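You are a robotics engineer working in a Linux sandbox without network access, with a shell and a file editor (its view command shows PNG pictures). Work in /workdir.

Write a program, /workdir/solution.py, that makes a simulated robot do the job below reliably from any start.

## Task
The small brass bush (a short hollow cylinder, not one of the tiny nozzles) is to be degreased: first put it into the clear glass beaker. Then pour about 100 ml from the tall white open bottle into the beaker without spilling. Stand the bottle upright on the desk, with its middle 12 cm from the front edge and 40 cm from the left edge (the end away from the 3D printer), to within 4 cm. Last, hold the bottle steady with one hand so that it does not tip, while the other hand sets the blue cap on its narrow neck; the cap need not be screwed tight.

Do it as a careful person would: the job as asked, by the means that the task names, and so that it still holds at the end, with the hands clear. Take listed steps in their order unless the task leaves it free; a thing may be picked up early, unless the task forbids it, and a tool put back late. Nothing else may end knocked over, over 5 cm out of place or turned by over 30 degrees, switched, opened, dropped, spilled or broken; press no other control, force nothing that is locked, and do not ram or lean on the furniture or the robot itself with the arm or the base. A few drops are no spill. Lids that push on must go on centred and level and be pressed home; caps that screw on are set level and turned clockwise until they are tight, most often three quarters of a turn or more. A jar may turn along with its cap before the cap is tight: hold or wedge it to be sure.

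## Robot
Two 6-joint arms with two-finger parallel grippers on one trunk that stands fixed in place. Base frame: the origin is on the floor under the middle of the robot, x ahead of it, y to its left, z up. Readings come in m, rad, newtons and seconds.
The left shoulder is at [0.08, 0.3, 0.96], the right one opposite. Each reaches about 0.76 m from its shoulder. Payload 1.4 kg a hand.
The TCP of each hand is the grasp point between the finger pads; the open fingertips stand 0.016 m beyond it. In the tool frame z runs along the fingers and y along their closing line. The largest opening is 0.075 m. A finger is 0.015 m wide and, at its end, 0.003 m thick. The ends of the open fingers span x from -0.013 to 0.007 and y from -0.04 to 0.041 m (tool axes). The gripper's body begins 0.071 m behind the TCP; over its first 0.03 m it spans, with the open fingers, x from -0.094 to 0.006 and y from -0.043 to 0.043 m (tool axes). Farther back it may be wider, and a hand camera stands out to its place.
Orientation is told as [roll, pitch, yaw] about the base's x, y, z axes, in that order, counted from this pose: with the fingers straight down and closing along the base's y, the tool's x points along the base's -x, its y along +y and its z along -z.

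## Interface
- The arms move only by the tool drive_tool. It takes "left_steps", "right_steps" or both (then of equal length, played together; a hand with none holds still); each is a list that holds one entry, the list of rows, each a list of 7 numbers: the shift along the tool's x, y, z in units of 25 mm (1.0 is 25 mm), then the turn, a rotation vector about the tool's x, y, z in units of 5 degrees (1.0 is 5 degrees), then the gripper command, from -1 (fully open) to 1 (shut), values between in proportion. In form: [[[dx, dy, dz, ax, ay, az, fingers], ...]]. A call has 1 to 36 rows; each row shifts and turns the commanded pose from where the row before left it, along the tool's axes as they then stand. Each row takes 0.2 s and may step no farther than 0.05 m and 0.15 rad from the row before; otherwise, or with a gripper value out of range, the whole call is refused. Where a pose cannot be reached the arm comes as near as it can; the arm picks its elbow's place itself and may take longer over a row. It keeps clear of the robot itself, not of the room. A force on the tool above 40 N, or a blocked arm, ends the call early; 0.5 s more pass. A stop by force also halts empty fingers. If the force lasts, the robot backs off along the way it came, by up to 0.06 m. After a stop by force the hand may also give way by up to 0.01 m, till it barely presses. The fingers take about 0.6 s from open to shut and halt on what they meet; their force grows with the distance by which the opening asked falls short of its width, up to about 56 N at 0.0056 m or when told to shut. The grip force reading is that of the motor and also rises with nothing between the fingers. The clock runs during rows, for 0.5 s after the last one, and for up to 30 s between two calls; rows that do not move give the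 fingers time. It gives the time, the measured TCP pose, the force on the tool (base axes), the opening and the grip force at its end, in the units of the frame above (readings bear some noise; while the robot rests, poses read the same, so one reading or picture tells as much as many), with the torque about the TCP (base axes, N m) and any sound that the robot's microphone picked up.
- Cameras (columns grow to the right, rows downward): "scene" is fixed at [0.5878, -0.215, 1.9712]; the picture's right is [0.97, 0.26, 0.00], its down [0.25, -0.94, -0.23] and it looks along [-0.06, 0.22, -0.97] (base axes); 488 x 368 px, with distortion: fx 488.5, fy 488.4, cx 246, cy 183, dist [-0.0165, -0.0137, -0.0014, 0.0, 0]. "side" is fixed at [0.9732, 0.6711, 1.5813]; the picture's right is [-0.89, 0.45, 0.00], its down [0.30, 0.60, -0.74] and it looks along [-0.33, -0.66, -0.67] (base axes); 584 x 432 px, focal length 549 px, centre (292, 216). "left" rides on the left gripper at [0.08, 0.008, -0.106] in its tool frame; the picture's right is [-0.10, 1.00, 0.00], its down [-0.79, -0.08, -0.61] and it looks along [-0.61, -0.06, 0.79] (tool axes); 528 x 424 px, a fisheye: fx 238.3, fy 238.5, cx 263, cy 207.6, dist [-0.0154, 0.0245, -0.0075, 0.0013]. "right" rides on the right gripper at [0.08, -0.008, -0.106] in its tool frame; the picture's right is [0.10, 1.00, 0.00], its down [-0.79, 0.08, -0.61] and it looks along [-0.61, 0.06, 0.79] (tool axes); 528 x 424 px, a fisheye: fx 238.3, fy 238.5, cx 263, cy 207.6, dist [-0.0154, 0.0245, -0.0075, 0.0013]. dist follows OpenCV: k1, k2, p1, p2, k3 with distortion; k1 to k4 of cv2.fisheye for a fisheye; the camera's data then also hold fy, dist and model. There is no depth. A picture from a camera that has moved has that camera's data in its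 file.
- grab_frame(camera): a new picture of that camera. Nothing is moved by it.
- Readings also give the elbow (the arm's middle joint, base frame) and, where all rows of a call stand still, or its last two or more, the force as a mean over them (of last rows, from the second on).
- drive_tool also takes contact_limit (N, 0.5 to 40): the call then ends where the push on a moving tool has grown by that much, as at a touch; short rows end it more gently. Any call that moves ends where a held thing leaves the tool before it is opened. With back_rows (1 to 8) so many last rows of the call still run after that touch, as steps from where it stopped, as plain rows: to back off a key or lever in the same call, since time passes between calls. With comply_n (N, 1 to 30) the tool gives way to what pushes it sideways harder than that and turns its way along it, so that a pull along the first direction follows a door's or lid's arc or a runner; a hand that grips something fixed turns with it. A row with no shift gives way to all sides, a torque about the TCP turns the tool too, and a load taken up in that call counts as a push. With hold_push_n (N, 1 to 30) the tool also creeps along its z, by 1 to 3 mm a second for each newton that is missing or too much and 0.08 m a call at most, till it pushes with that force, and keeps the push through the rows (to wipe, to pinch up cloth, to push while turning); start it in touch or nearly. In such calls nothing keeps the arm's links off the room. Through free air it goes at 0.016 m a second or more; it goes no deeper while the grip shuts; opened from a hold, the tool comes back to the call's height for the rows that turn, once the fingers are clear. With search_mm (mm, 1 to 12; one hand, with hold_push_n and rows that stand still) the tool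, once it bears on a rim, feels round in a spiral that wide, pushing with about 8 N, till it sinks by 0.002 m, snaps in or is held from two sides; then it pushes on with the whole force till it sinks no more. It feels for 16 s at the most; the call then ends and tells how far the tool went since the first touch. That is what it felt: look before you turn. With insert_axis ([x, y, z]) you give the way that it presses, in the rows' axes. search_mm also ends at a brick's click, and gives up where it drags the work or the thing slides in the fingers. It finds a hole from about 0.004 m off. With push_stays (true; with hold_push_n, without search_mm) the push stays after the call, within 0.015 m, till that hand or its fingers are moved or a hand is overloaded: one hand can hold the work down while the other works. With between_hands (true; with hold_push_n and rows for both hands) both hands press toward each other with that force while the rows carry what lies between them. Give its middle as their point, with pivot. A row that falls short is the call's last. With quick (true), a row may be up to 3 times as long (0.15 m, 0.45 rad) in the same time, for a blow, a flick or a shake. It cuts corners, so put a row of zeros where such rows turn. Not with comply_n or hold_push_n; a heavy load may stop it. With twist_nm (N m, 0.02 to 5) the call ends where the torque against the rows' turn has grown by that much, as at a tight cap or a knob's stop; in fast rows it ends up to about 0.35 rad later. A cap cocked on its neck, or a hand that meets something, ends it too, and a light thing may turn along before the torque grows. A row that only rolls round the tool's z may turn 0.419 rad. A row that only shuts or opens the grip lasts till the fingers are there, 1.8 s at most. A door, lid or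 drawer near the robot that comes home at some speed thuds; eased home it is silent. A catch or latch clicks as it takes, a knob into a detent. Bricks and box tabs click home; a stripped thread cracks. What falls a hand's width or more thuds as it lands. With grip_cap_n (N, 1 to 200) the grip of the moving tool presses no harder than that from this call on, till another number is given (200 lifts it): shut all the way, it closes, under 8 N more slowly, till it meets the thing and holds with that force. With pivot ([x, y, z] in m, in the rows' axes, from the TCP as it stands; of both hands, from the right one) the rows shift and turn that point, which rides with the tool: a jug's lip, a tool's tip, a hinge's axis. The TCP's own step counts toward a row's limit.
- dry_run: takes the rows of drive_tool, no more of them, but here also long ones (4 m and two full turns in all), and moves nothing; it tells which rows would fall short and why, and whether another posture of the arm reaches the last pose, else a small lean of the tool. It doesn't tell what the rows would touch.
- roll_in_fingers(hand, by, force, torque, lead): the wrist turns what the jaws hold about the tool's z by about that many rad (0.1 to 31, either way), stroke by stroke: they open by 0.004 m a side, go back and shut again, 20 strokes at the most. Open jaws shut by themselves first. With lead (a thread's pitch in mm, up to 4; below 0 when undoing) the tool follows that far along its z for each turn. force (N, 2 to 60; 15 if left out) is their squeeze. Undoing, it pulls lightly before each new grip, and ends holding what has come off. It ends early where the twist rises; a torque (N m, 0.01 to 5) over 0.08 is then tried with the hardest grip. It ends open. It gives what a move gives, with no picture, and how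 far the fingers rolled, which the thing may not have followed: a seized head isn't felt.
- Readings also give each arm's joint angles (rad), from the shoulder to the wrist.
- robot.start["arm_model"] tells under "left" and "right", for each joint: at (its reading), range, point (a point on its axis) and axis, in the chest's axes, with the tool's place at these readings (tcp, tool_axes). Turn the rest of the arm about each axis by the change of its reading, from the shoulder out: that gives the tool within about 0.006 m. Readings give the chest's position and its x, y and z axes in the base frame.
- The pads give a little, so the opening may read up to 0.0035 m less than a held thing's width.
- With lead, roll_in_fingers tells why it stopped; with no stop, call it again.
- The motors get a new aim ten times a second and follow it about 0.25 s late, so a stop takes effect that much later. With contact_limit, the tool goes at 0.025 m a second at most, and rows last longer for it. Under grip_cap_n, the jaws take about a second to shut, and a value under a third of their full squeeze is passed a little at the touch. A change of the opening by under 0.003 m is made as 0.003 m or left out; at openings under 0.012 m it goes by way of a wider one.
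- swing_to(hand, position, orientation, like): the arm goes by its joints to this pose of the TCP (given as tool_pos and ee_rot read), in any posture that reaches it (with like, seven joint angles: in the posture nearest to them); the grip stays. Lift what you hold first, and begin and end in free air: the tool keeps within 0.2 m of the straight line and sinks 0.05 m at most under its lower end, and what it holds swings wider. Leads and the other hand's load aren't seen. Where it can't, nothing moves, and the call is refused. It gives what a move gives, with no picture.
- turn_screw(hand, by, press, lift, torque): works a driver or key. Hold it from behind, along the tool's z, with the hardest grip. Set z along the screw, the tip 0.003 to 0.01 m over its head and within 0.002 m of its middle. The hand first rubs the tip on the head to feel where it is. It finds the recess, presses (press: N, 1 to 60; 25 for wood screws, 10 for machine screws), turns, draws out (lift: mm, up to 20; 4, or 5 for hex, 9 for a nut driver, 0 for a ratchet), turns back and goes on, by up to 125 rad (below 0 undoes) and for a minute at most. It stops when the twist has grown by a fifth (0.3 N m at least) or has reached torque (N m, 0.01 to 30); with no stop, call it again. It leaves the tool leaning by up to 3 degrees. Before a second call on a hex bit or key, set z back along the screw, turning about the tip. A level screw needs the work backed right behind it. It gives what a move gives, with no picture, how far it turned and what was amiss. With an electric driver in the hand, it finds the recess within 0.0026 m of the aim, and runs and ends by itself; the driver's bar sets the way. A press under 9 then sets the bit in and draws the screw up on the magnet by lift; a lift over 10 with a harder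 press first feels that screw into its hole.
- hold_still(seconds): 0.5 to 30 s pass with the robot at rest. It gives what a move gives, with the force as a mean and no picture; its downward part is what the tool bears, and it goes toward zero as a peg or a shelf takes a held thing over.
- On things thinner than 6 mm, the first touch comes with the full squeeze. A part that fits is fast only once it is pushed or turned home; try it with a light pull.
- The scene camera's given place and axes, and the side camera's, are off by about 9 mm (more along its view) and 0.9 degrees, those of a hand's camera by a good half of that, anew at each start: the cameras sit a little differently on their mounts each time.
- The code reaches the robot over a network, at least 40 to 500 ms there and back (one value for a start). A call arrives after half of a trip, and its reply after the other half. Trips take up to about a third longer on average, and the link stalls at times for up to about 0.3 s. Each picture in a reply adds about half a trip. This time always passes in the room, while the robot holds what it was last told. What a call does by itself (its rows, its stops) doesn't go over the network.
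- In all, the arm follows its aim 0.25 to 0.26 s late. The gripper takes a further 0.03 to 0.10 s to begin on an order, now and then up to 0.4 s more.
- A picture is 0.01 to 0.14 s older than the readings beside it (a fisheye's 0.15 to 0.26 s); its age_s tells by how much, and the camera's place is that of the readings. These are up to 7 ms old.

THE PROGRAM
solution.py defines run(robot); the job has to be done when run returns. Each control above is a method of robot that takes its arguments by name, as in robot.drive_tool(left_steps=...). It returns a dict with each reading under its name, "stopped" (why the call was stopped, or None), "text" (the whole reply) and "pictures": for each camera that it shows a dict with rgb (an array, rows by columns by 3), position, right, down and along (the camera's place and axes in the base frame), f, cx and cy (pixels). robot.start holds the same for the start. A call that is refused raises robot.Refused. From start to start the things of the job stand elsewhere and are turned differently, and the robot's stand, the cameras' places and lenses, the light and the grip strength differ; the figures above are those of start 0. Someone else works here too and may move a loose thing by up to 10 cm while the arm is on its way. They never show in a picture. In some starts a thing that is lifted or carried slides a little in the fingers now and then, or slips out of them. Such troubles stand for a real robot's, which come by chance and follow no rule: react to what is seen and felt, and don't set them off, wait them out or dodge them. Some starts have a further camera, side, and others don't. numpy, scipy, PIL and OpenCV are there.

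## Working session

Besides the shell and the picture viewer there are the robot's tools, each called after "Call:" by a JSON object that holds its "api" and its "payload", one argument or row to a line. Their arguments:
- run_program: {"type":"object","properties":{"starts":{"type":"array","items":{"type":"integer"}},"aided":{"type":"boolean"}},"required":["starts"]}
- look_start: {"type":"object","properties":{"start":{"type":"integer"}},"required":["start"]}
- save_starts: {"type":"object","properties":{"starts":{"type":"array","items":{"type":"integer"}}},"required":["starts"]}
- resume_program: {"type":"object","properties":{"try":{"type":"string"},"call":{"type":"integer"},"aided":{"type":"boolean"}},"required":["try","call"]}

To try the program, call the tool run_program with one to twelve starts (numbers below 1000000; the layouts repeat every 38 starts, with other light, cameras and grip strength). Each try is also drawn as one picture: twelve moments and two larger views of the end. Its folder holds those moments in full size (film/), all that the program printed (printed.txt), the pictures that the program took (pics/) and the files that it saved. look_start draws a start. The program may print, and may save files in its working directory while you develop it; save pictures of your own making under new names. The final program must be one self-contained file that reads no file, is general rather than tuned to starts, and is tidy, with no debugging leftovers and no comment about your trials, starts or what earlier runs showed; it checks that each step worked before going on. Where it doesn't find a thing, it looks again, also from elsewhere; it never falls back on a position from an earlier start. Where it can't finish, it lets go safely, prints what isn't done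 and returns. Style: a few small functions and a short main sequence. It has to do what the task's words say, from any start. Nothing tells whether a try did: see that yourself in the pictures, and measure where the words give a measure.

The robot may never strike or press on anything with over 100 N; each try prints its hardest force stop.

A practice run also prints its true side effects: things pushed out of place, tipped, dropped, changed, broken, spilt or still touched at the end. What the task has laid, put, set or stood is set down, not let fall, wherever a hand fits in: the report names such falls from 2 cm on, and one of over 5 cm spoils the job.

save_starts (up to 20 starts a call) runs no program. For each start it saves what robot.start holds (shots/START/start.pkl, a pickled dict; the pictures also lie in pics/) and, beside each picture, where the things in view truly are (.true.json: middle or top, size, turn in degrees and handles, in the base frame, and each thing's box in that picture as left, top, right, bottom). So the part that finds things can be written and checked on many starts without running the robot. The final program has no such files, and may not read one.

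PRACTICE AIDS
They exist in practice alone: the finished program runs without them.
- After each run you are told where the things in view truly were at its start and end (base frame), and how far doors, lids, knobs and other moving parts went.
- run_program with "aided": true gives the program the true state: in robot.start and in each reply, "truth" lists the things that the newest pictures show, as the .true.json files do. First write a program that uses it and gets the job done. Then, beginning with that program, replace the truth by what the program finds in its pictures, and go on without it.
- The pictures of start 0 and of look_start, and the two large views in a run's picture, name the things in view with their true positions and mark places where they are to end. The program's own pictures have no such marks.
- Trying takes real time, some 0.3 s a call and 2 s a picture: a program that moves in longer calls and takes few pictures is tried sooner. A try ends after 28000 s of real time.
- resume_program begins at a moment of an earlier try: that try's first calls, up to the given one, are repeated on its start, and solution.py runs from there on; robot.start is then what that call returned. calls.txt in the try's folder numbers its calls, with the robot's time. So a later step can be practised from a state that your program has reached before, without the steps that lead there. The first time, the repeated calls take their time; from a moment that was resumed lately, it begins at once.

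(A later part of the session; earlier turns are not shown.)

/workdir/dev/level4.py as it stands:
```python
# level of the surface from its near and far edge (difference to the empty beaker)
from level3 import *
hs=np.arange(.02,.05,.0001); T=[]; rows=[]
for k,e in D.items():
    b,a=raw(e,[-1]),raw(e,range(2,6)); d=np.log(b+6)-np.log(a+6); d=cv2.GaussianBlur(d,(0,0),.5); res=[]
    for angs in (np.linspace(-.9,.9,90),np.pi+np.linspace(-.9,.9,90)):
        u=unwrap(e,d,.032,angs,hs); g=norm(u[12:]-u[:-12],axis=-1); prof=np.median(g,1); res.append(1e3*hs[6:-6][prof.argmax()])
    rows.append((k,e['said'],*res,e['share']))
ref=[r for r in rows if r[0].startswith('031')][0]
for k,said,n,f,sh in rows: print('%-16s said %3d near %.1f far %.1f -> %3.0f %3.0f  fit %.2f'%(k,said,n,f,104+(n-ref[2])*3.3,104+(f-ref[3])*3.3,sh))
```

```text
truly, parts that move: spray button slides from 0 (shut) to 4 (open) mm: -0 at the start, -0 to -0 on the way, -0 at the end; head end stop slides from 0 (shut) to 2 (open) mm: -0 at the start, -0 to -0 on the way, -0 at the end; gantry end stop slides from 0 (shut) to 2 (open) mm: -0 at the start, -0 to -0 on the way, -0 at the end; print head slides from 0 (shut) to 170 (open) mm: 0 at the start, 0 to 0 on the way, 0 at the end; taped box flap turns from 0 (shut) to 255 (open) degrees: 238 at the start, 238 to 238 on the way, 238 at the end; right box flap turns from 0 (shut) to 255 (open) degrees: 246 at the start, 246 to 246 on the way, 246 at the end
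Setback: the brass bush is not reached.
Setback: the brass bush is not where it was.
Stopped: the bush is out of reach. Not done: put the bush into the beaker; pour 100 ml into the beaker; stand the bottle at its place; set the cap on the bottle.

start 926603: the program ran to its end; ended at 517 s after 409 calls; force stops 1, the hardest at 40 N; side effects: none; picture: runs/032_start926603/film.png
truly, at the start (base frame, m): brass bush middle [0.639, 0.094, 0.758], turned 24.0 degrees; lab beaker middle [0.461, -0.085, 0.797], turned 39.0 degrees; alcohol bottle middle [0.274, -0.185, 0.827], turned -88.0 degrees; black desk top top [0.45, -0.13, 0.75], turned -90.0 degrees; alcohol bottle cap middle [0.337, -0.07, 0.758], turned -90.0 degrees; printed test tower middle [0.436, -0.388, 0.871], turned -82.0 degrees; spray button middle [0.378, -0.44, 0.858], slid to -0.0 (shut 0.0, open 0.004); pencil middle [0.377, -0.374, 0.754], turned -108.0 degrees; brass nozzle middle [0.416, -0.222, 0.757], turned -115.0 degrees; right box flap middle [0.498, 0.423, 0.862], turned to 246.0 degrees (shut 0.0, open 255.0); nozzle packet middle [0.418, -0.202, 0.757], turned -140.0 degrees; brass nozzle middle [0.425, -0.205, 0.757], turned -140.0 degrees; spray bottle middle [0.378, -0.44, 0.798], turned -142.0 degrees; brass nozzle middle [0.443, -0.2, 0.757], turned -165.0 degrees; rubber grommet middle [0.28, 0.373, 0.753], turned 0.0 degrees; bowl middle [0.562, -0.303, 0.783], turned -90.0 degrees
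truly, at the end (base frame, m): brass bush middle [0.45, -0.084, 0.762], turned -10.0 degrees; lab beaker middle [0.461, -0.085, 0.797], turned 39.0 degrees; alcohol bottle middle [0.244, -0.161, 0.827], turned -99.0 degrees; black desk top top [0.45, -0.13, 0.75], turned -90.0 degrees; alcohol bottle cap middle [0.244, -0.161, 0.903], turned -72.0 degrees; spray button middle [0.378, -0.44, 0.858], slid to -0.0 (shut 0.0, open 0.004); printed test tower middle [0.436, -0.388, 0.871], turned -82.0 degrees; print head lead middle [0.416, -0.559, 1.046]; sticky note middle [0.212, -0.334, 0.754], its own corners [[0.171, -0.3, 0.753], [0.177, -0.375, 0.753], [0.252, -0.369, 0.754], [0.246, -0.294, 0.754]], 100% lying open; rubber grommet middle [0.28, 0.373, 0.753], turned 0.0 degrees; spray bottle middle [0.378, -0.44, 0.798], turned -142.0 degrees; sticky note pad middle [0.211, -0.335, 0.751], turned -85.0 degrees; pencil middle [0.377, -0.374, 0.754], turned -108.0 degrees; right box flap middle [0.498, 0.423, 0.862], turned to 246.0 degrees (shut 0.0, open 255.0); pennant key tag middle [0.308, 0.158, 0.753], turned -137.0 degrees; wire bag middle [0.426, 0.522, 0.827], turned -90.0 degrees
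truly, parts that move: spray button slides from 0 (shut) to 4 (open) mm: -0 at the start, -0 to -0 on the way, -0 at the end; right box flap turns from 0 (shut) to 255 (open) degrees: 246 at the start, 246 to 246 on the way, 246 at the end; taped box flap turns from 0 (shut) to 255 (open) degrees: 238 at the start, 238 to 238 on the way, 238 at the end; gantry end stop slides from 0 (shut) to 2 (open) mm: -0 at the start, -0 to -0 on the way, -0 at the end; print head slides from 0 (shut) to 170 (open) mm: 0 at the start, 0 to 0 on the way, 0 at the end
Poured about 92 ml.
The job is done.

start 632063: the program ran to its end; ended at 587 s after 417 calls; force stops 0; side effects: none; picture: runs/032_start632063/film.png
truly, at the start (base frame, m): brass bush middle [0.711, 0.064, 0.758], turned 97.0 degrees; lab beaker middle [0.569, 0.089, 0.797], turned 125.0 degrees; alcohol bottle middle [0.541, -0.195, 0.827], turned 69.0 degrees; black desk top top [0.75, -0.08, 0.75], turned -90.0 degrees; alcohol bottle cap middle [0.578, -0.02, 0.758], turned -90.0 degrees; sticky note middle [0.512, -0.284, 0.754], its own corners [[0.471, -0.25, 0.753], [0.477, -0.325, 0.753], [0.552, -0.319, 0.754], [0.546, -0.244, 0.754]], 100% lying open; sticky note pad middle [0.511, -0.285, 0.751], turned -85.0 degrees; rubber grommet middle [0.58, 0.423, 0.753], turned 0.0 degrees; pennant key tag middle [0.608, 0.208, 0.753], turned -137.0 degrees; spray cap middle [0.506, -0.528, 0.764], turned -90.0 degrees; spray button middle [0.678, -0.39, 0.858], slid to -0.0 (shut 0.0, open 0.004); spray bottle middle [0.678, -0.39, 0.798], turned -142.0 degrees; pencil middle [0.677, -0.324, 0.754], turned -108.0 degrees; printed test tower middle [0.736, -0.338, 0.871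], turned -82.0 degrees; pennant key tag middle [0.7, 0.187, 0.753], turned -142.0 degrees; nozzle packet middle [0.718, -0.152, 0.757], turned -140.0 degrees
truly, at the end (base frame, m): brass bush middle [0.582, 0.086, 0.762], turned 86.0 degrees; lab beaker middle [0.568, 0.089, 0.797], turned 125.0 degrees; alcohol bottle middle [0.569, -0.099, 0.827], turned 79.0 degrees; black desk top top [0.75, -0.08, 0.75], turned -90.0 degrees; alcohol bottle cap middle [0.569, -0.099, 0.903], turned -139.0 degrees; sticky note middle [0.512, -0.284, 0.754], its own corners [[0.471, -0.25, 0.753], [0.477, -0.325, 0.753], [0.552, -0.319, 0.754], [0.546, -0.244, 0.754]], 100% lying open; sticky note pad middle [0.511, -0.285, 0.751], turned -85.0 degrees; spray cap middle [0.506, -0.528, 0.764], turned -90.0 degrees; rubber grommet middle [0.58, 0.423, 0.753], turned 0.0 degrees; spray button middle [0.678, -0.39, 0.858], slid to -0.0 (shut 0.0, open 0.004)
truly, parts that move: spray button slides from 0 (shut) to 4 (open) mm: -0 at the start, -0 to -0 on the way, -0 at the end; head end stop slides from 0 (shut) to 2 (open) mm: -0 at the start, -0 to -0 on the way, -0 at the end; print head slides from 0 (shut) to 170 (open) mm: 0 at the start, 0 to 0 on the way, 0 at the end; right box flap turns from 0 (shut) to 255 (open) degrees: 246 at the start, 246 to 246 on the way, 246 at the end; gantry end stop slides from 0 (shut) to 2 (open) mm: -0 at the start, -0 to -0 on the way, -0 at the end; printer power switch turns from -12 (shut) to 12 (open) degrees: -12 at the start, -12 to -12 on the way, -12 at the end; printer gantry slides from 0 (shut) to 200 (open) mm: -0 at the start, -0 to -0 on the way, -0 at the end
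Poured about 108 ml.
Setback: the neck is not in plain sight.
The job is done.

start 350205: the program ran to its end; ended at 476 s after 315 calls; force stops 0; side effects: none; picture: runs/032_start350205/film.png
truly, at the start (base frame, m): brass bush middle [0.702, 0.038, 0.758], turned -79.0 degrees; lab beaker middle [0.629, 0.12, 0.797], turned 12.0 degrees; alcohol bottle middle [0.352, 0.068, 0.827], turned 147.0 degrees; black desk top top [0.6, 0.02, 0.75], turned -90.0 degrees; alcohol bottle cap middle [0.45, 0.08, 0.758], turned -90.0 degrees; spray button middle [0.528, -0.29, 0.858], slid to -0.0 (shut 0.0, open 0.004); pennant key tag middle [0.458, 0.308, 0.753], turned -137.0 degrees; spray bottle middle [0.528, -0.29, 0.798], turned -142.0 degrees; spray cap middle [0.356, -0.428, 0.764], turned -90.0 degrees; sticky note middle [0.362, -0.184, 0.754], its own corners [[0.321, -0.15, 0.753], [0.327, -0.225, 0.753], [0.402, -0.219, 0.754], [0.396, -0.144, 0.754]], 100% lying open; sticky note pad middle [0.361, -0.185, 0.751], turned -85.0 degrees; printed test tower middle [0.586, -0.238, 0.871], turned -82.0 degrees; pencil middle [0.527, -0.224, 0.754], turned -108.0 degrees; head end stop middle [0.555, -0.431, 0.942], slid to -0.0 (shut 0.0, open 0.002); pennant key tag middle [0.55, 0.287, 0.753], turned -142.0 degrees; gantry end stop middle [0.613, -0.374, 0.886], slid to -0.0 (shut 0.0, open 0.002)
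truly, at the end (base frame, m): brass bush middle [0.636, 0.12, 0.762], turned -87.0 degrees; lab beaker middle [0.629, 0.12, 0.797], turned 12.0 degrees; alcohol bottle middle [0.423, -0.007, 0.827], turned 158.0 degrees; black desk top top [0.6, 0.02, 0.75], turned -90.0 degrees; alcohol bottle cap middle [0.423, -0.007, 0.903], turned -36.0 degrees; spray cap middle [0.356, -0.428, 0.764], turned -90.0 degrees; print head lead middle [0.566, -0.409, 1.046]; spray button middle [0.528, -0.29, 0.858], slid to -0.0 (shut 0.0, open 0.004); sticky note middle [0.362, -0.184, 0.754], its own corners [[0.321, -0.15, 0.753], [0.327, -0.225, 0.753], [0.402, -0.219, 0.754], [0.396, -0.144, 0.754]], 100% lying open; sticky note pad middle [0.361, -0.185, 0.751], turned -85.0 degrees; print head middle [0.538, -0.478, 0.925], slid to 0.0 (shut 0.0, open 0.17); pennant key tag middle [0.458, 0.308, 0.753], turned -137.0 degrees; spray bottle middle [0.528, -0.29, 0.798], turned -142.0 degrees; printed test tower middle [0.586, -0.238, 0.871], turned -82.0 degrees; rubber grommet middle [0.43, 0.523, 0.753], turned 0.0 degrees; printer gantry middle [0.59, -0.508, 0.941], slid to -0.0 (shut 0.0, open 0.2)
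truly, parts that move: spray button slides from 0 (shut) to 4 (open) mm: -0 at the start, -0 to -0 on the way, -0 at the end; head end stop slides from 0 (shut) to 2 (open) mm: -0 at the start, -0 to -0 on the way, -0 at the end; gantry end stop slides from 0 (shut) to 2 (open) mm: -0 at the start, -0 to -0 on the way, -0 at the end; print head slides from 0 (shut) to 170 (open) mm: 0 at the start, 0 to 0 on the way, 0 at the end; printer gantry slides from 0 (shut) to 200 (open) mm: -0 at the start, -0 to -0 on the way, -0 at the end; right box flap turns from 0 (shut) to 255 (open) degrees: 246 at the start, 246 to 246 on the way, 246 at the end
Setback: the brass bush is not reached.
Setback: the brass bush is not where it was.
Poured about 106 ml.
The job is done.

start 885604: the program ran to its end; ended at 488 s after 319 calls; force stops 0; side effects: none; picture: runs/032_start885604/film.png
truly, at the start (base frame, m): brass bush middle [0.553, 0.108, 0.758], turned -131.0 degrees; lab beaker middle [0.524, 0.033, 0.797], turned 83.0 degrees; alcohol bottle middle [0.463, -0.192, 0.827], turned -171.0 degrees; black desk top top [0.65, -0.13, 0.75], turned -90.0 degrees; alcohol bottle cap middle [0.42, -0.038, 0.758], turned -90.0 degrees; sticky note middle [0.412, -0.334, 0.754], its own corners [[0.371, -0.3, 0.753], [0.377, -0.375, 0.753], [0.452, -0.369, 0.754], [0.446, -0.294, 0.754]], 100% lying open; sticky note pad middle [0.411, -0.335, 0.751], turned -85.0 degrees; rubber grommet middle [0.48, 0.373, 0.753], turned 0.0 degrees; pennant key tag middle [0.508, 0.158, 0.753], turned -137.0 degrees; spray button middle [0.578, -0.44, 0.858], slid to -0.0 (shut 0.0, open 0.004); pencil middle [0.577, -0.374, 0.754], turned -108.0 degrees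; spray bottle middle [0.578, -0.44, 0.798], turned -142.0 degrees; printed test tower middle [0.636, -0.388, 0.871], turned -82.0 degrees; nozzle packet middle [0.618, -0.202, 0.757], turned -140.0 degrees; pennant key tag middle [0.6, 0.137, 0.753], turned -142.0 degrees; spray cap middle [0.406, -0.578, 0.764], turned -90.0 degrees
truly, at the end (base frame, m): brass bush middle [0.532, 0.036, 0.762], turned -146.0 degrees; lab beaker middle [0.523, 0.034, 0.797], turned 84.0 degrees; alcohol bottle middle [0.473, -0.148, 0.827], turned -101.0 degrees; black desk top top [0.65, -0.13, 0.75], turned -90.0 degrees; alcohol bottle cap middle [0.473, -0.148, 0.903], turned -132.0 degrees; sticky note middle [0.412, -0.334, 0.754], its own corners [[0.371, -0.3, 0.753], [0.377, -0.375, 0.753], [0.452, -0.369, 0.754], [0.446, -0.294, 0.754]], 100% lying open; sticky note pad middle [0.411, -0.335, 0.751], turned -85.0 degrees; rubber grommet middle [0.48, 0.373, 0.753], turned 0.0 degrees; spray button middle [0.578, -0.44, 0.858], slid to -0.0 (shut 0.0, open 0.004); spray cap middle [0.406, -0.578, 0.764], turned -90.0 degrees; taped box flap middle [0.523, 0.587, 0.878], turned to 238.0 degrees (shut 0.0, open 255.0); pennant key tag middle [0.508, 0.158, 0.753], turned -137.0 degrees; spray bottle middle [0.578, -0.44, 0.798], turned -142.0 degrees; printed test tower middle [0.636, -0.388, 0.871], turned -82.0 degrees; print head lead middle [0.616, -0.559, 1.046]; pencil middle [0.577, -0.374, 0.754], turned -108.0 degrees
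truly, parts that move: spray button slides from 0 (shut) to 4 (open) mm: -0 at the start, -0 to -0 on the way, -0 at the end; gantry end stop slides from 0 (shut) to 2 (open) mm: -0 at the start, -0 to -0 on the way, -0 at the end; head end stop slides from 0 (shut) to 2 (open) mm: -0 at the start, -0 to -0 on the way, -0 at the end; taped box flap turns from 0 (shut) to 255 (open) degrees: 238 at the start, 238 to 238 on the way, 238 at the end; right box flap turns from 0 (shut) to 255 (open) degrees: 246 at the start, 246 to 246 on the way, 246 at the end; print head slides from 0 (shut) to 170 (open) mm: 0 at the start, 0 to 0 on the way, 0 at the end; printer power switch turns from -12 (shut) to 12 (open) degrees: -12 at the start, -12 to -12 on the way, -12 at the end
Poured about 109 ml.
The job is done.

start 995198: the program ran to its end; ended at 559 s after 337 calls; force stops 0; side effects: none; picture: runs/032_start995198/film.png
truly, at the start (base frame, m): brass bush middle [0.717, -0.032, 0.758], turned -112.0 degrees; lab beaker middle [0.691, 0.161, 0.797], turned -3.0 degrees; alcohol bottle middle [0.396, -0.151, 0.827], turned 19.0 degrees; black desk top top [0.65, -0.08, 0.75], turned -90.0 degrees; alcohol bottle cap middle [0.553, -0.02, 0.758], turned -90.0 degrees; sticky note middle [0.412, -0.284, 0.754], its own corners [[0.371, -0.25, 0.753], [0.377, -0.325, 0.753], [0.452, -0.319, 0.754], [0.446, -0.244, 0.754]], 100% lying open; sticky note pad middle [0.411, -0.285, 0.751], turned -85.0 degrees; pennant key tag middle [0.508, 0.208, 0.753], turned -137.0 degrees; rubber grommet middle [0.48, 0.423, 0.753], turned 0.0 degrees; spray button middle [0.578, -0.39, 0.858], slid to -0.0 (shut 0.0, open 0.004); spray bottle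 middle [0.578, -0.39, 0.798], turned -142.0 degrees; pencil middle [0.577, -0.324, 0.754], turned -108.0 degrees; printed test tower middle [0.636, -0.338, 0.871], turned -82.0 degrees; spray cap middle [0.406, -0.528, 0.764], turned -90.0 degrees; pennant key tag middle [0.6, 0.187, 0.753], turned -142.0 degrees; nozzle packet middle [0.618, -0.152, 0.757], turned -140.0 degrees
truly, at the end (base frame, m): brass bush middle [0.706, 0.152, 0.762], turned -137.0 degrees; lab beaker middle [0.691, 0.161, 0.797], turned -3.0 degrees; alcohol bottle middle [0.474, -0.102, 0.827], turned 40.0 degrees; black desk top top [0.65, -0.08, 0.75], turned -90.0 degrees; alcohol bottle cap middle [0.474, -0.102, 0.903], turned -24.0 degrees; sticky note middle [0.412, -0.284, 0.754], its own corners [[0.371, -0.25, 0.753], [0.377, -0.325, 0.753], [0.452, -0.319, 0.754], [0.446, -0.244, 0.754]], 100% lying open; sticky note pad middle [0.411, -0.285, 0.751], turned -85.0 degrees; spray cap middle [0.406, -0.528, 0.764], turned -90.0 degrees; spray button middle [0.578, -0.39, 0.858], slid to -0.0 (shut 0.0, open 0.004); rubber grommet middle [0.48, 0.423, 0.753], turned 0.0 degrees; pennant key tag middle [0.508, 0.208, 0.753], turned -137.0 degrees; print head lead middle [0.616, -0.509, 1.046]; spray bottle middle [0.578, -0.39, 0.798], turned -142.0 degrees; printed test tower middle [0.636, -0.338, 0.871], turned -82.0 degrees; pencil middle [0.577, -0.324, 0.754], turned -108.0 degrees; print head middle [0.588, -0.578, 0.925], slid to 0.0 (shut 0.0, open 0.17)
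truly, parts that move: spray button slides from 0 (shut) to 4 (open) mm: -0 at the start, -0 to -0 on the way, -0 at the end; head end stop slides from 0 (shut) to 2 (open) mm: -0 at the start, -0 to -0 on the way, -0 at the end; gantry end stop slides from 0 (shut) to 2 (open) mm: -0 at the start, -0 to -0 on the way, -0 at the end; print head slides from 0 (shut) to 170 (open) mm: 0 at the start, 0 to 0 on the way, 0 at the end; taped box flap turns from 0 (shut) to 255 (open) degrees: 238 at the start, 238 to 238 on the way, 238 at the end; right box flap turns from 0 (shut) to 255 (open) degrees: 246 at the start, 246 to 246 on the way, 246 at the end; wall light switch turns from -12 (shut) to 12 (open) degrees: 12 at the start, 12 to 12 on the way, 12 at the end
Setback: the beaker is not under the bottle.
Poured about 102 ml.
The job is done.
```

```bash
cd /workdir && cmp solution.py dev/final_v2.py && echo same && (timeout 500 python3 dev/level2.py 031 032 | tail -15); cd dev && timeout 60 python3 level4.py | head -30
```

```text
same
031_start153 21 0.78 0.79 100
032_start125425 21 0.46 0.32 98
032_start294461 20 0.51 0.76 98
032_start350205 23 0.75 0.75 106
032_start385292 20 0.64 0.79 102
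032_start632063 21 0.67 0.75 108
032_start677179 21 0.84 0.81 105
032_start680190 24 0.84 0.84 106
032_start757006 21 0.68 0.8 108
032_start885604 23 0.85 0.76 109
032_start926603 20 0.81 0.83 92
032_start995198 20 0.53 0.73 102
031_start153     said 100 near 33.0 far 34.2 -> 104 104  fit 0.79
032_start125425  said  98 near 20.6 far 38.5 ->  63 118  fit 0.32
032_start294461  said  98 near 29.4 far 33.4 ->  92 101  fit 0.76
032_start350205  said 106 near 29.1 far 31.7 ->  91  96  fit 0.75
032_start385292  said 102 near 35.0 far 35.4 -> 111 108  fit 0.79
032_start632063  said 108 near 36.4 far 36.8 -> 115 113  fit 0.75
032_start677179  said 105 near 34.4 far 35.8 -> 109 109  fit 0.81
032_start680190  said 106 near 35.0 far 36.9 -> 111 113  fit 0.84
032_start757006  said 108 near 30.8 far 32.6 ->  97  99  fit 0.80
032_start885604  said 109 near 35.9 far 37.3 -> 114 114  fit 0.76
032_start926603  said  92 near 31.1 far 30.8 ->  98  93  fit 0.83
032_start995198  said 102 near 32.7 far 35.8 -> 103 109  fit 0.73
```

```bash
cd /workdir && ls; ls tries 2>/dev/null | tail -20; cat dev/level.py | head -60
```

```text
__pycache__
dev
errs.pkl
pics
runs
shots
solution.py
start0
v
# python3 dev/level.py RUN : last pour picture of each try with 80/100/120 ml marks on the beaker's near wall -> v/lev*.png
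from off import *
import json
from PIL import Image
def load(f):
    p=json.load(open(f)); p['rgb']=np.array(Image.open(f[:-4]+'png').convert('RGB')); return p
tiles=[]
for d in sorted(glob.glob('runs/%s_*'%sys.argv[1])):
    s=int(d.split('start')[1]); F=[f for f in sorted(glob.glob(d+'/pics/*.json')) if 'left' in f or 'right' in f]; J=[json.load(open(f)) for f in F]
    best=(0,0,0)
    for i in range(len(F)):
        same=[k for k in range(i,len(F)) if norm(np.subtract(J[k]['position'],J[i]['position']))<.0025 and F[k][-9:]==F[i][-9:] and k-i<45]
        if len(same)>best[0]: best=(len(same),same[1] if len(same)>1 else i,same[-1])
    n,a,b=best; h='left' if 'left' in F[a] else 'right'; st=pickle.load(open(f'shots/{s%38}/start.pkl','rb')); arm=FakeArm(h,st)
    v0,v1=(View(arm,load(F[k]),.075) for k in (a,b))
    C=v0.camera; C2=shift(place(C))@turn(manh(v0))@shift(-place(C))@C
    class W(View): camera=C2
    v0.__class__=v1.__class__=W; foot=tfoot(s,BEAKER)
    f,sc=search([v0],BEAKER,foot[:2]-.08,foot[:2]+.08,4); pose,_,share=measure([v0],BEAKER,shift(f),.02,.01,spans=(8,5,3,2))
    foot=place(pose); eye=place(C2); az=np.arctan2(*(eye-foot)[1::-1]); 
    # rectified crop looking at the beaker's middle, upright
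    mid=foot+.04*Z; z=unit(mid-eye); x=unit(np.cross(z,Z)); y=np.cross(z,x); D=norm(mid-eye); N=310; k=.125/N
    u,w=np.meshgrid((np.arange(N)-N/2)*k,(np.arange(N)-N/2)*k); pts=mid+u[...,None]*x+w[...,None]*y
    px=v1.project(pts.reshape(-1,3)).reshape(N,N,2).astype(np.float32); im0,im1=(cv2.remap(v.rgb,px,None,cv2.INTER_CUBIC) for v in (v0,v1))
    g=np.median(im0,(0,1))/np.median(im1,(0,1)); diff=np.clip(110+260*np.log((im1*g+6).clip(1)/(im0+6).clip(1)),0,255).astype(np.uint8)[...,::-1].copy()
    im=gam(im1*(85/np.median(im1)),.8)
    def to(p): q=p-eye; return np.c_[q@x,q@y]/(q@z)[:,None]*D/k+N/2
    for ml,col in ((80,(0,255,255)),(100,(0,0,255)),(120,(0,255,0))):
        for ang in (np.linspace(-.12,.12,9),np.pi+np.linspace(-.12,.12,9),np.linspace(1.5,1.7,5),-np.linspace(1.5,1.7,5)):
            r=foot+np.c_[BEAKER_BORE*np.cos(az+ang),BEAKER_BORE*np.sin(az+ang),0*ang+BEAKER_FLOOR+ml*1e-6/(np.pi*BEAKER_BORE**2)]
            for t in (im,diff): cv2.polylines(t,[to(r).round().astype(np.int32)],False,col,1)
    for hh in (0,.095):
        ang=np.linspace(0,6.28,24)
        for q in to(foot+np.c_[.035*np.cos(ang),.035*np.sin(ang),0*ang+hh]): cv2.circle(im,q.round().astype(int).tolist(),1,(255,0,255),-1)
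    said=[l for l in open(d+'/printed.txt') if 'Poured' in l]
    cv2.putText(im,'%d %s'%(s,said[0].split()[2] if said else '-'),(3,14),0,.5,(255,255,255),1); tiles.append(np.hstack([im,diff])); print(s,n,F[a][-14:],F[b][-14:],round(sc,2),round(share,2))
for i in range(0,len(tiles),6):
    t=tiles[i:i+6]; t+=[0*t[0]]*(-len(t)%2); cv2.imwrite('v/lev%d.png'%(i//6),np.vstack([np.hstack(t[j:j+2]) for j in range(0,len(t),2)]))
```

```bash
cd /workdir && timeout 500 python3 dev/level.py 032 | tail -15; ls runs/032_start926603 | head; cat runs/032_start926603/printed.txt; grep -n -i "force\|stop" runs/032_start926603/calls.txt | head
```

```text
125425 21 153_right.json 195_right.json 0.61 0.75
294461 20 /145_left.json /184_left.json 0.49 0.74
350205 23 192_right.json 237_right.json 0.78 0.65
385292 20 /162_left.json /201_left.json 0.64 0.74
462608 2 /022_left.json /022_left.json 0.93 0.88
632063 21 /171_left.json /213_left.json 0.64 0.77
677179 21 /153_left.json /194_left.json 0.83 0.78
680190 24 /243_left.json /289_left.json 0.84 0.79
757006 21 /157_left.json /198_left.json 0.68 0.74
885604 23 /150_left.json /195_left.json 0.8 0.75
926603 20 152_right.json 191_right.json 0.74 0.87
995198 20 203_right.json 242_right.json 0.54 0.65
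calls.txt
film
film.png
pics
printed.txt
solution.py
Poured about 92 ml.
The job is done.
```

View /workdir/v/lev0.png

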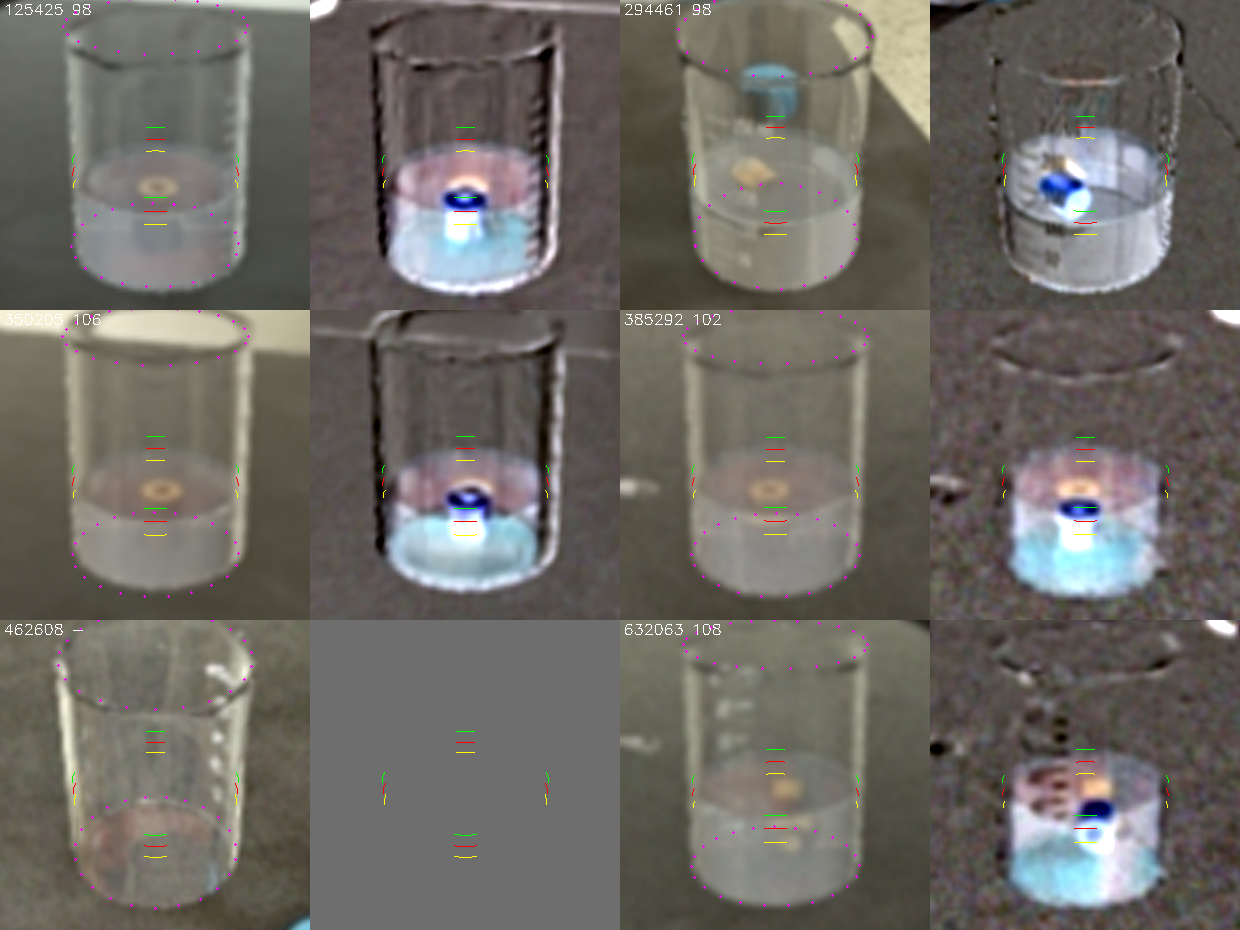

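View /workdir/v/lev1.png

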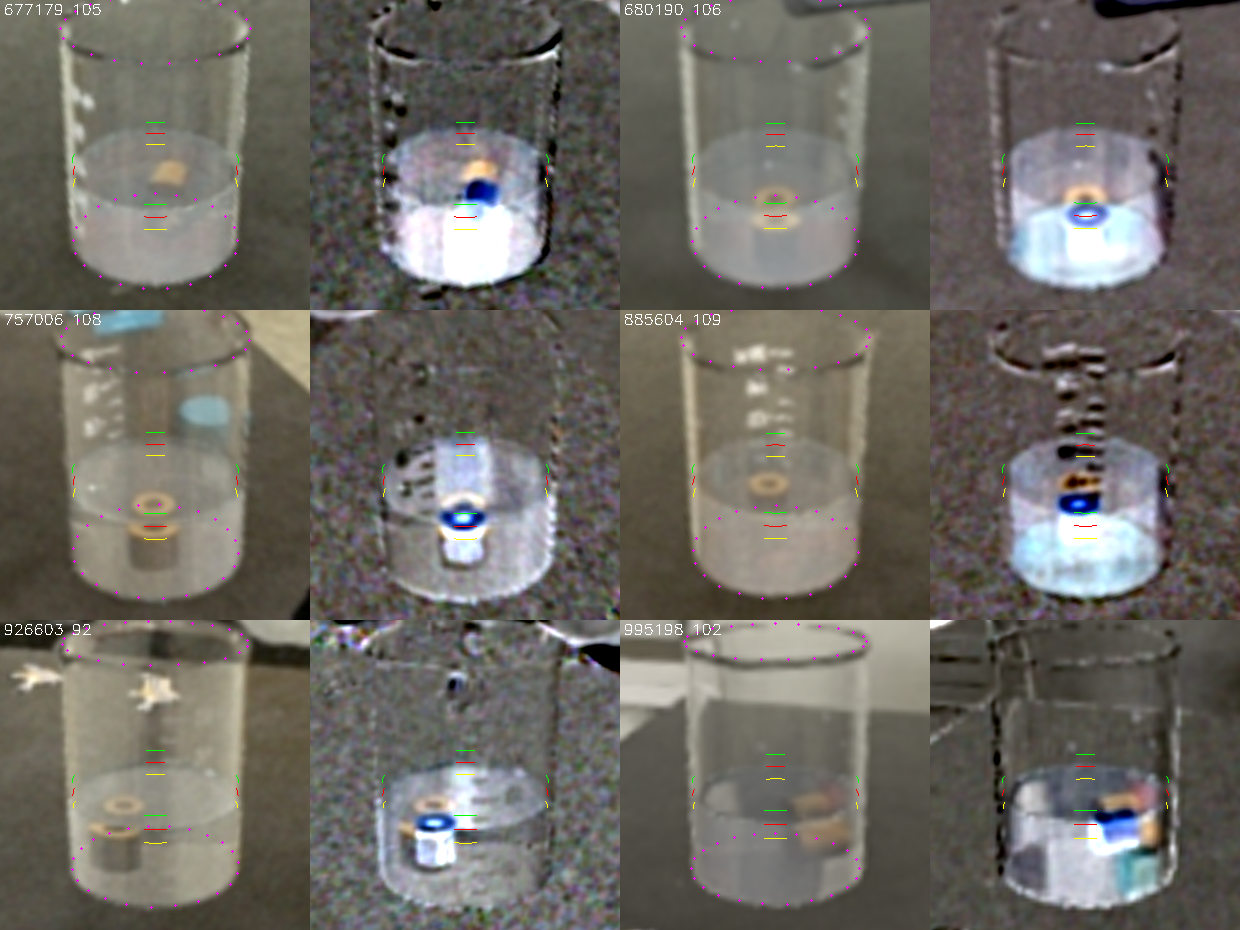

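```bash
cd /workdir && wc -l runs/032_start926603/calls.txt; grep -v grab_frame runs/032_start926603/calls.txt | cut -c1-150 | head -30
```

```text
409 runs/032_start926603/calls.txt
1 2.6 s drive_tool
2 5.2 s drive_tool
3 7.5 s drive_tool
4 8.3 s drive_tool
6 11.5 s drive_tool
7 12.2 s drive_tool
9 15.8 s drive_tool
10 16.6 s drive_tool
12 20.1 s drive_tool
13 21.5 s drive_tool
14 22.2 s drive_tool
16 23.8 s drive_tool
17 24.6 s drive_tool
19 27.9 s drive_tool
20 30.3 s drive_tool
21 31.1 s drive_tool
23 34.2 s drive_tool
24 35.0 s drive_tool
26 38.5 s drive_tool
27 39.3 s drive_tool
29 43.1 s drive_tool
30 44.5 s drive_tool
31 45.3 s drive_tool
33 46.9 s drive_tool
34 47.6 s drive_tool
36 51.8 s drive_tool
37 75.2 s drive_tool
38 76.0 s drive_tool
39 82.8 s drive_tool
40 86.8 s drive_tool
```

View /workdir/runs/032_start926603/film.png

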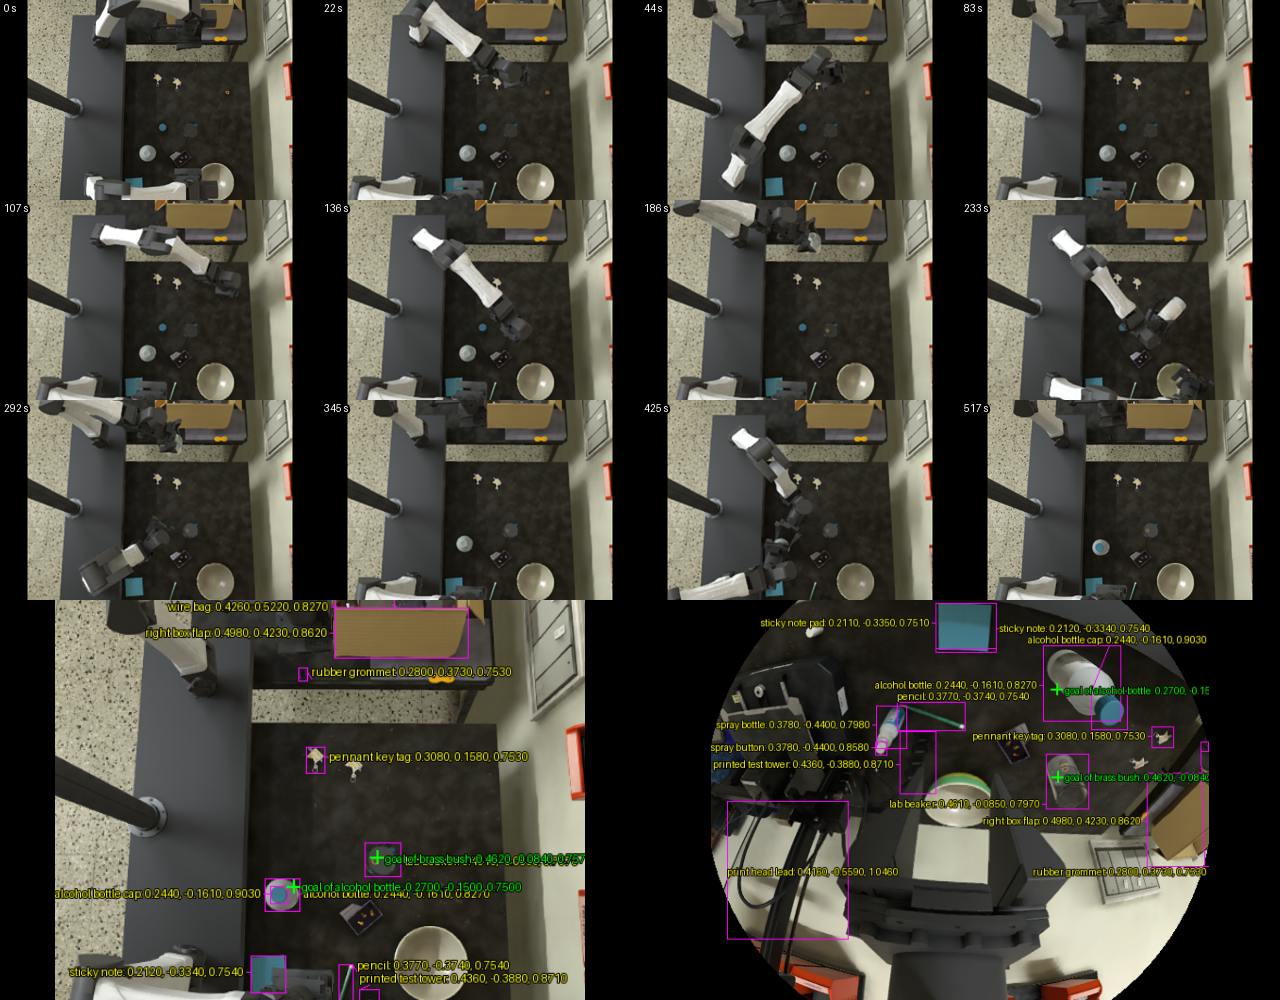

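```bash
cd /workdir; for s in 462608 680190 125425 757006; do echo == $s; cat runs/032_start$s/printed.txt; done
```

```text
== 462608
Setback: the brass bush is not reached.
Setback: the brass bush is not where it was.
Stopped: the bush is out of reach. Not done: put the bush into the beaker; pour 100 ml into the beaker; stand the bottle at its place; set the cap on the bottle.
== 680190
Setback: the brass bush is not reached.
Setback: the brass bush is not where it was.
Setback: the bottle is not where it was.
Setback: the bottle does not stay in the fingers.
Poured about 106 ml.
The job is done.
== 125425
Poured about 98 ml.
Setback: the bottle is not reached.
Setback: the bottle is not reached.
The job is done.
== 757006
Poured about 108 ml.
Setback: the bottle is not reached.
The job is done.
```

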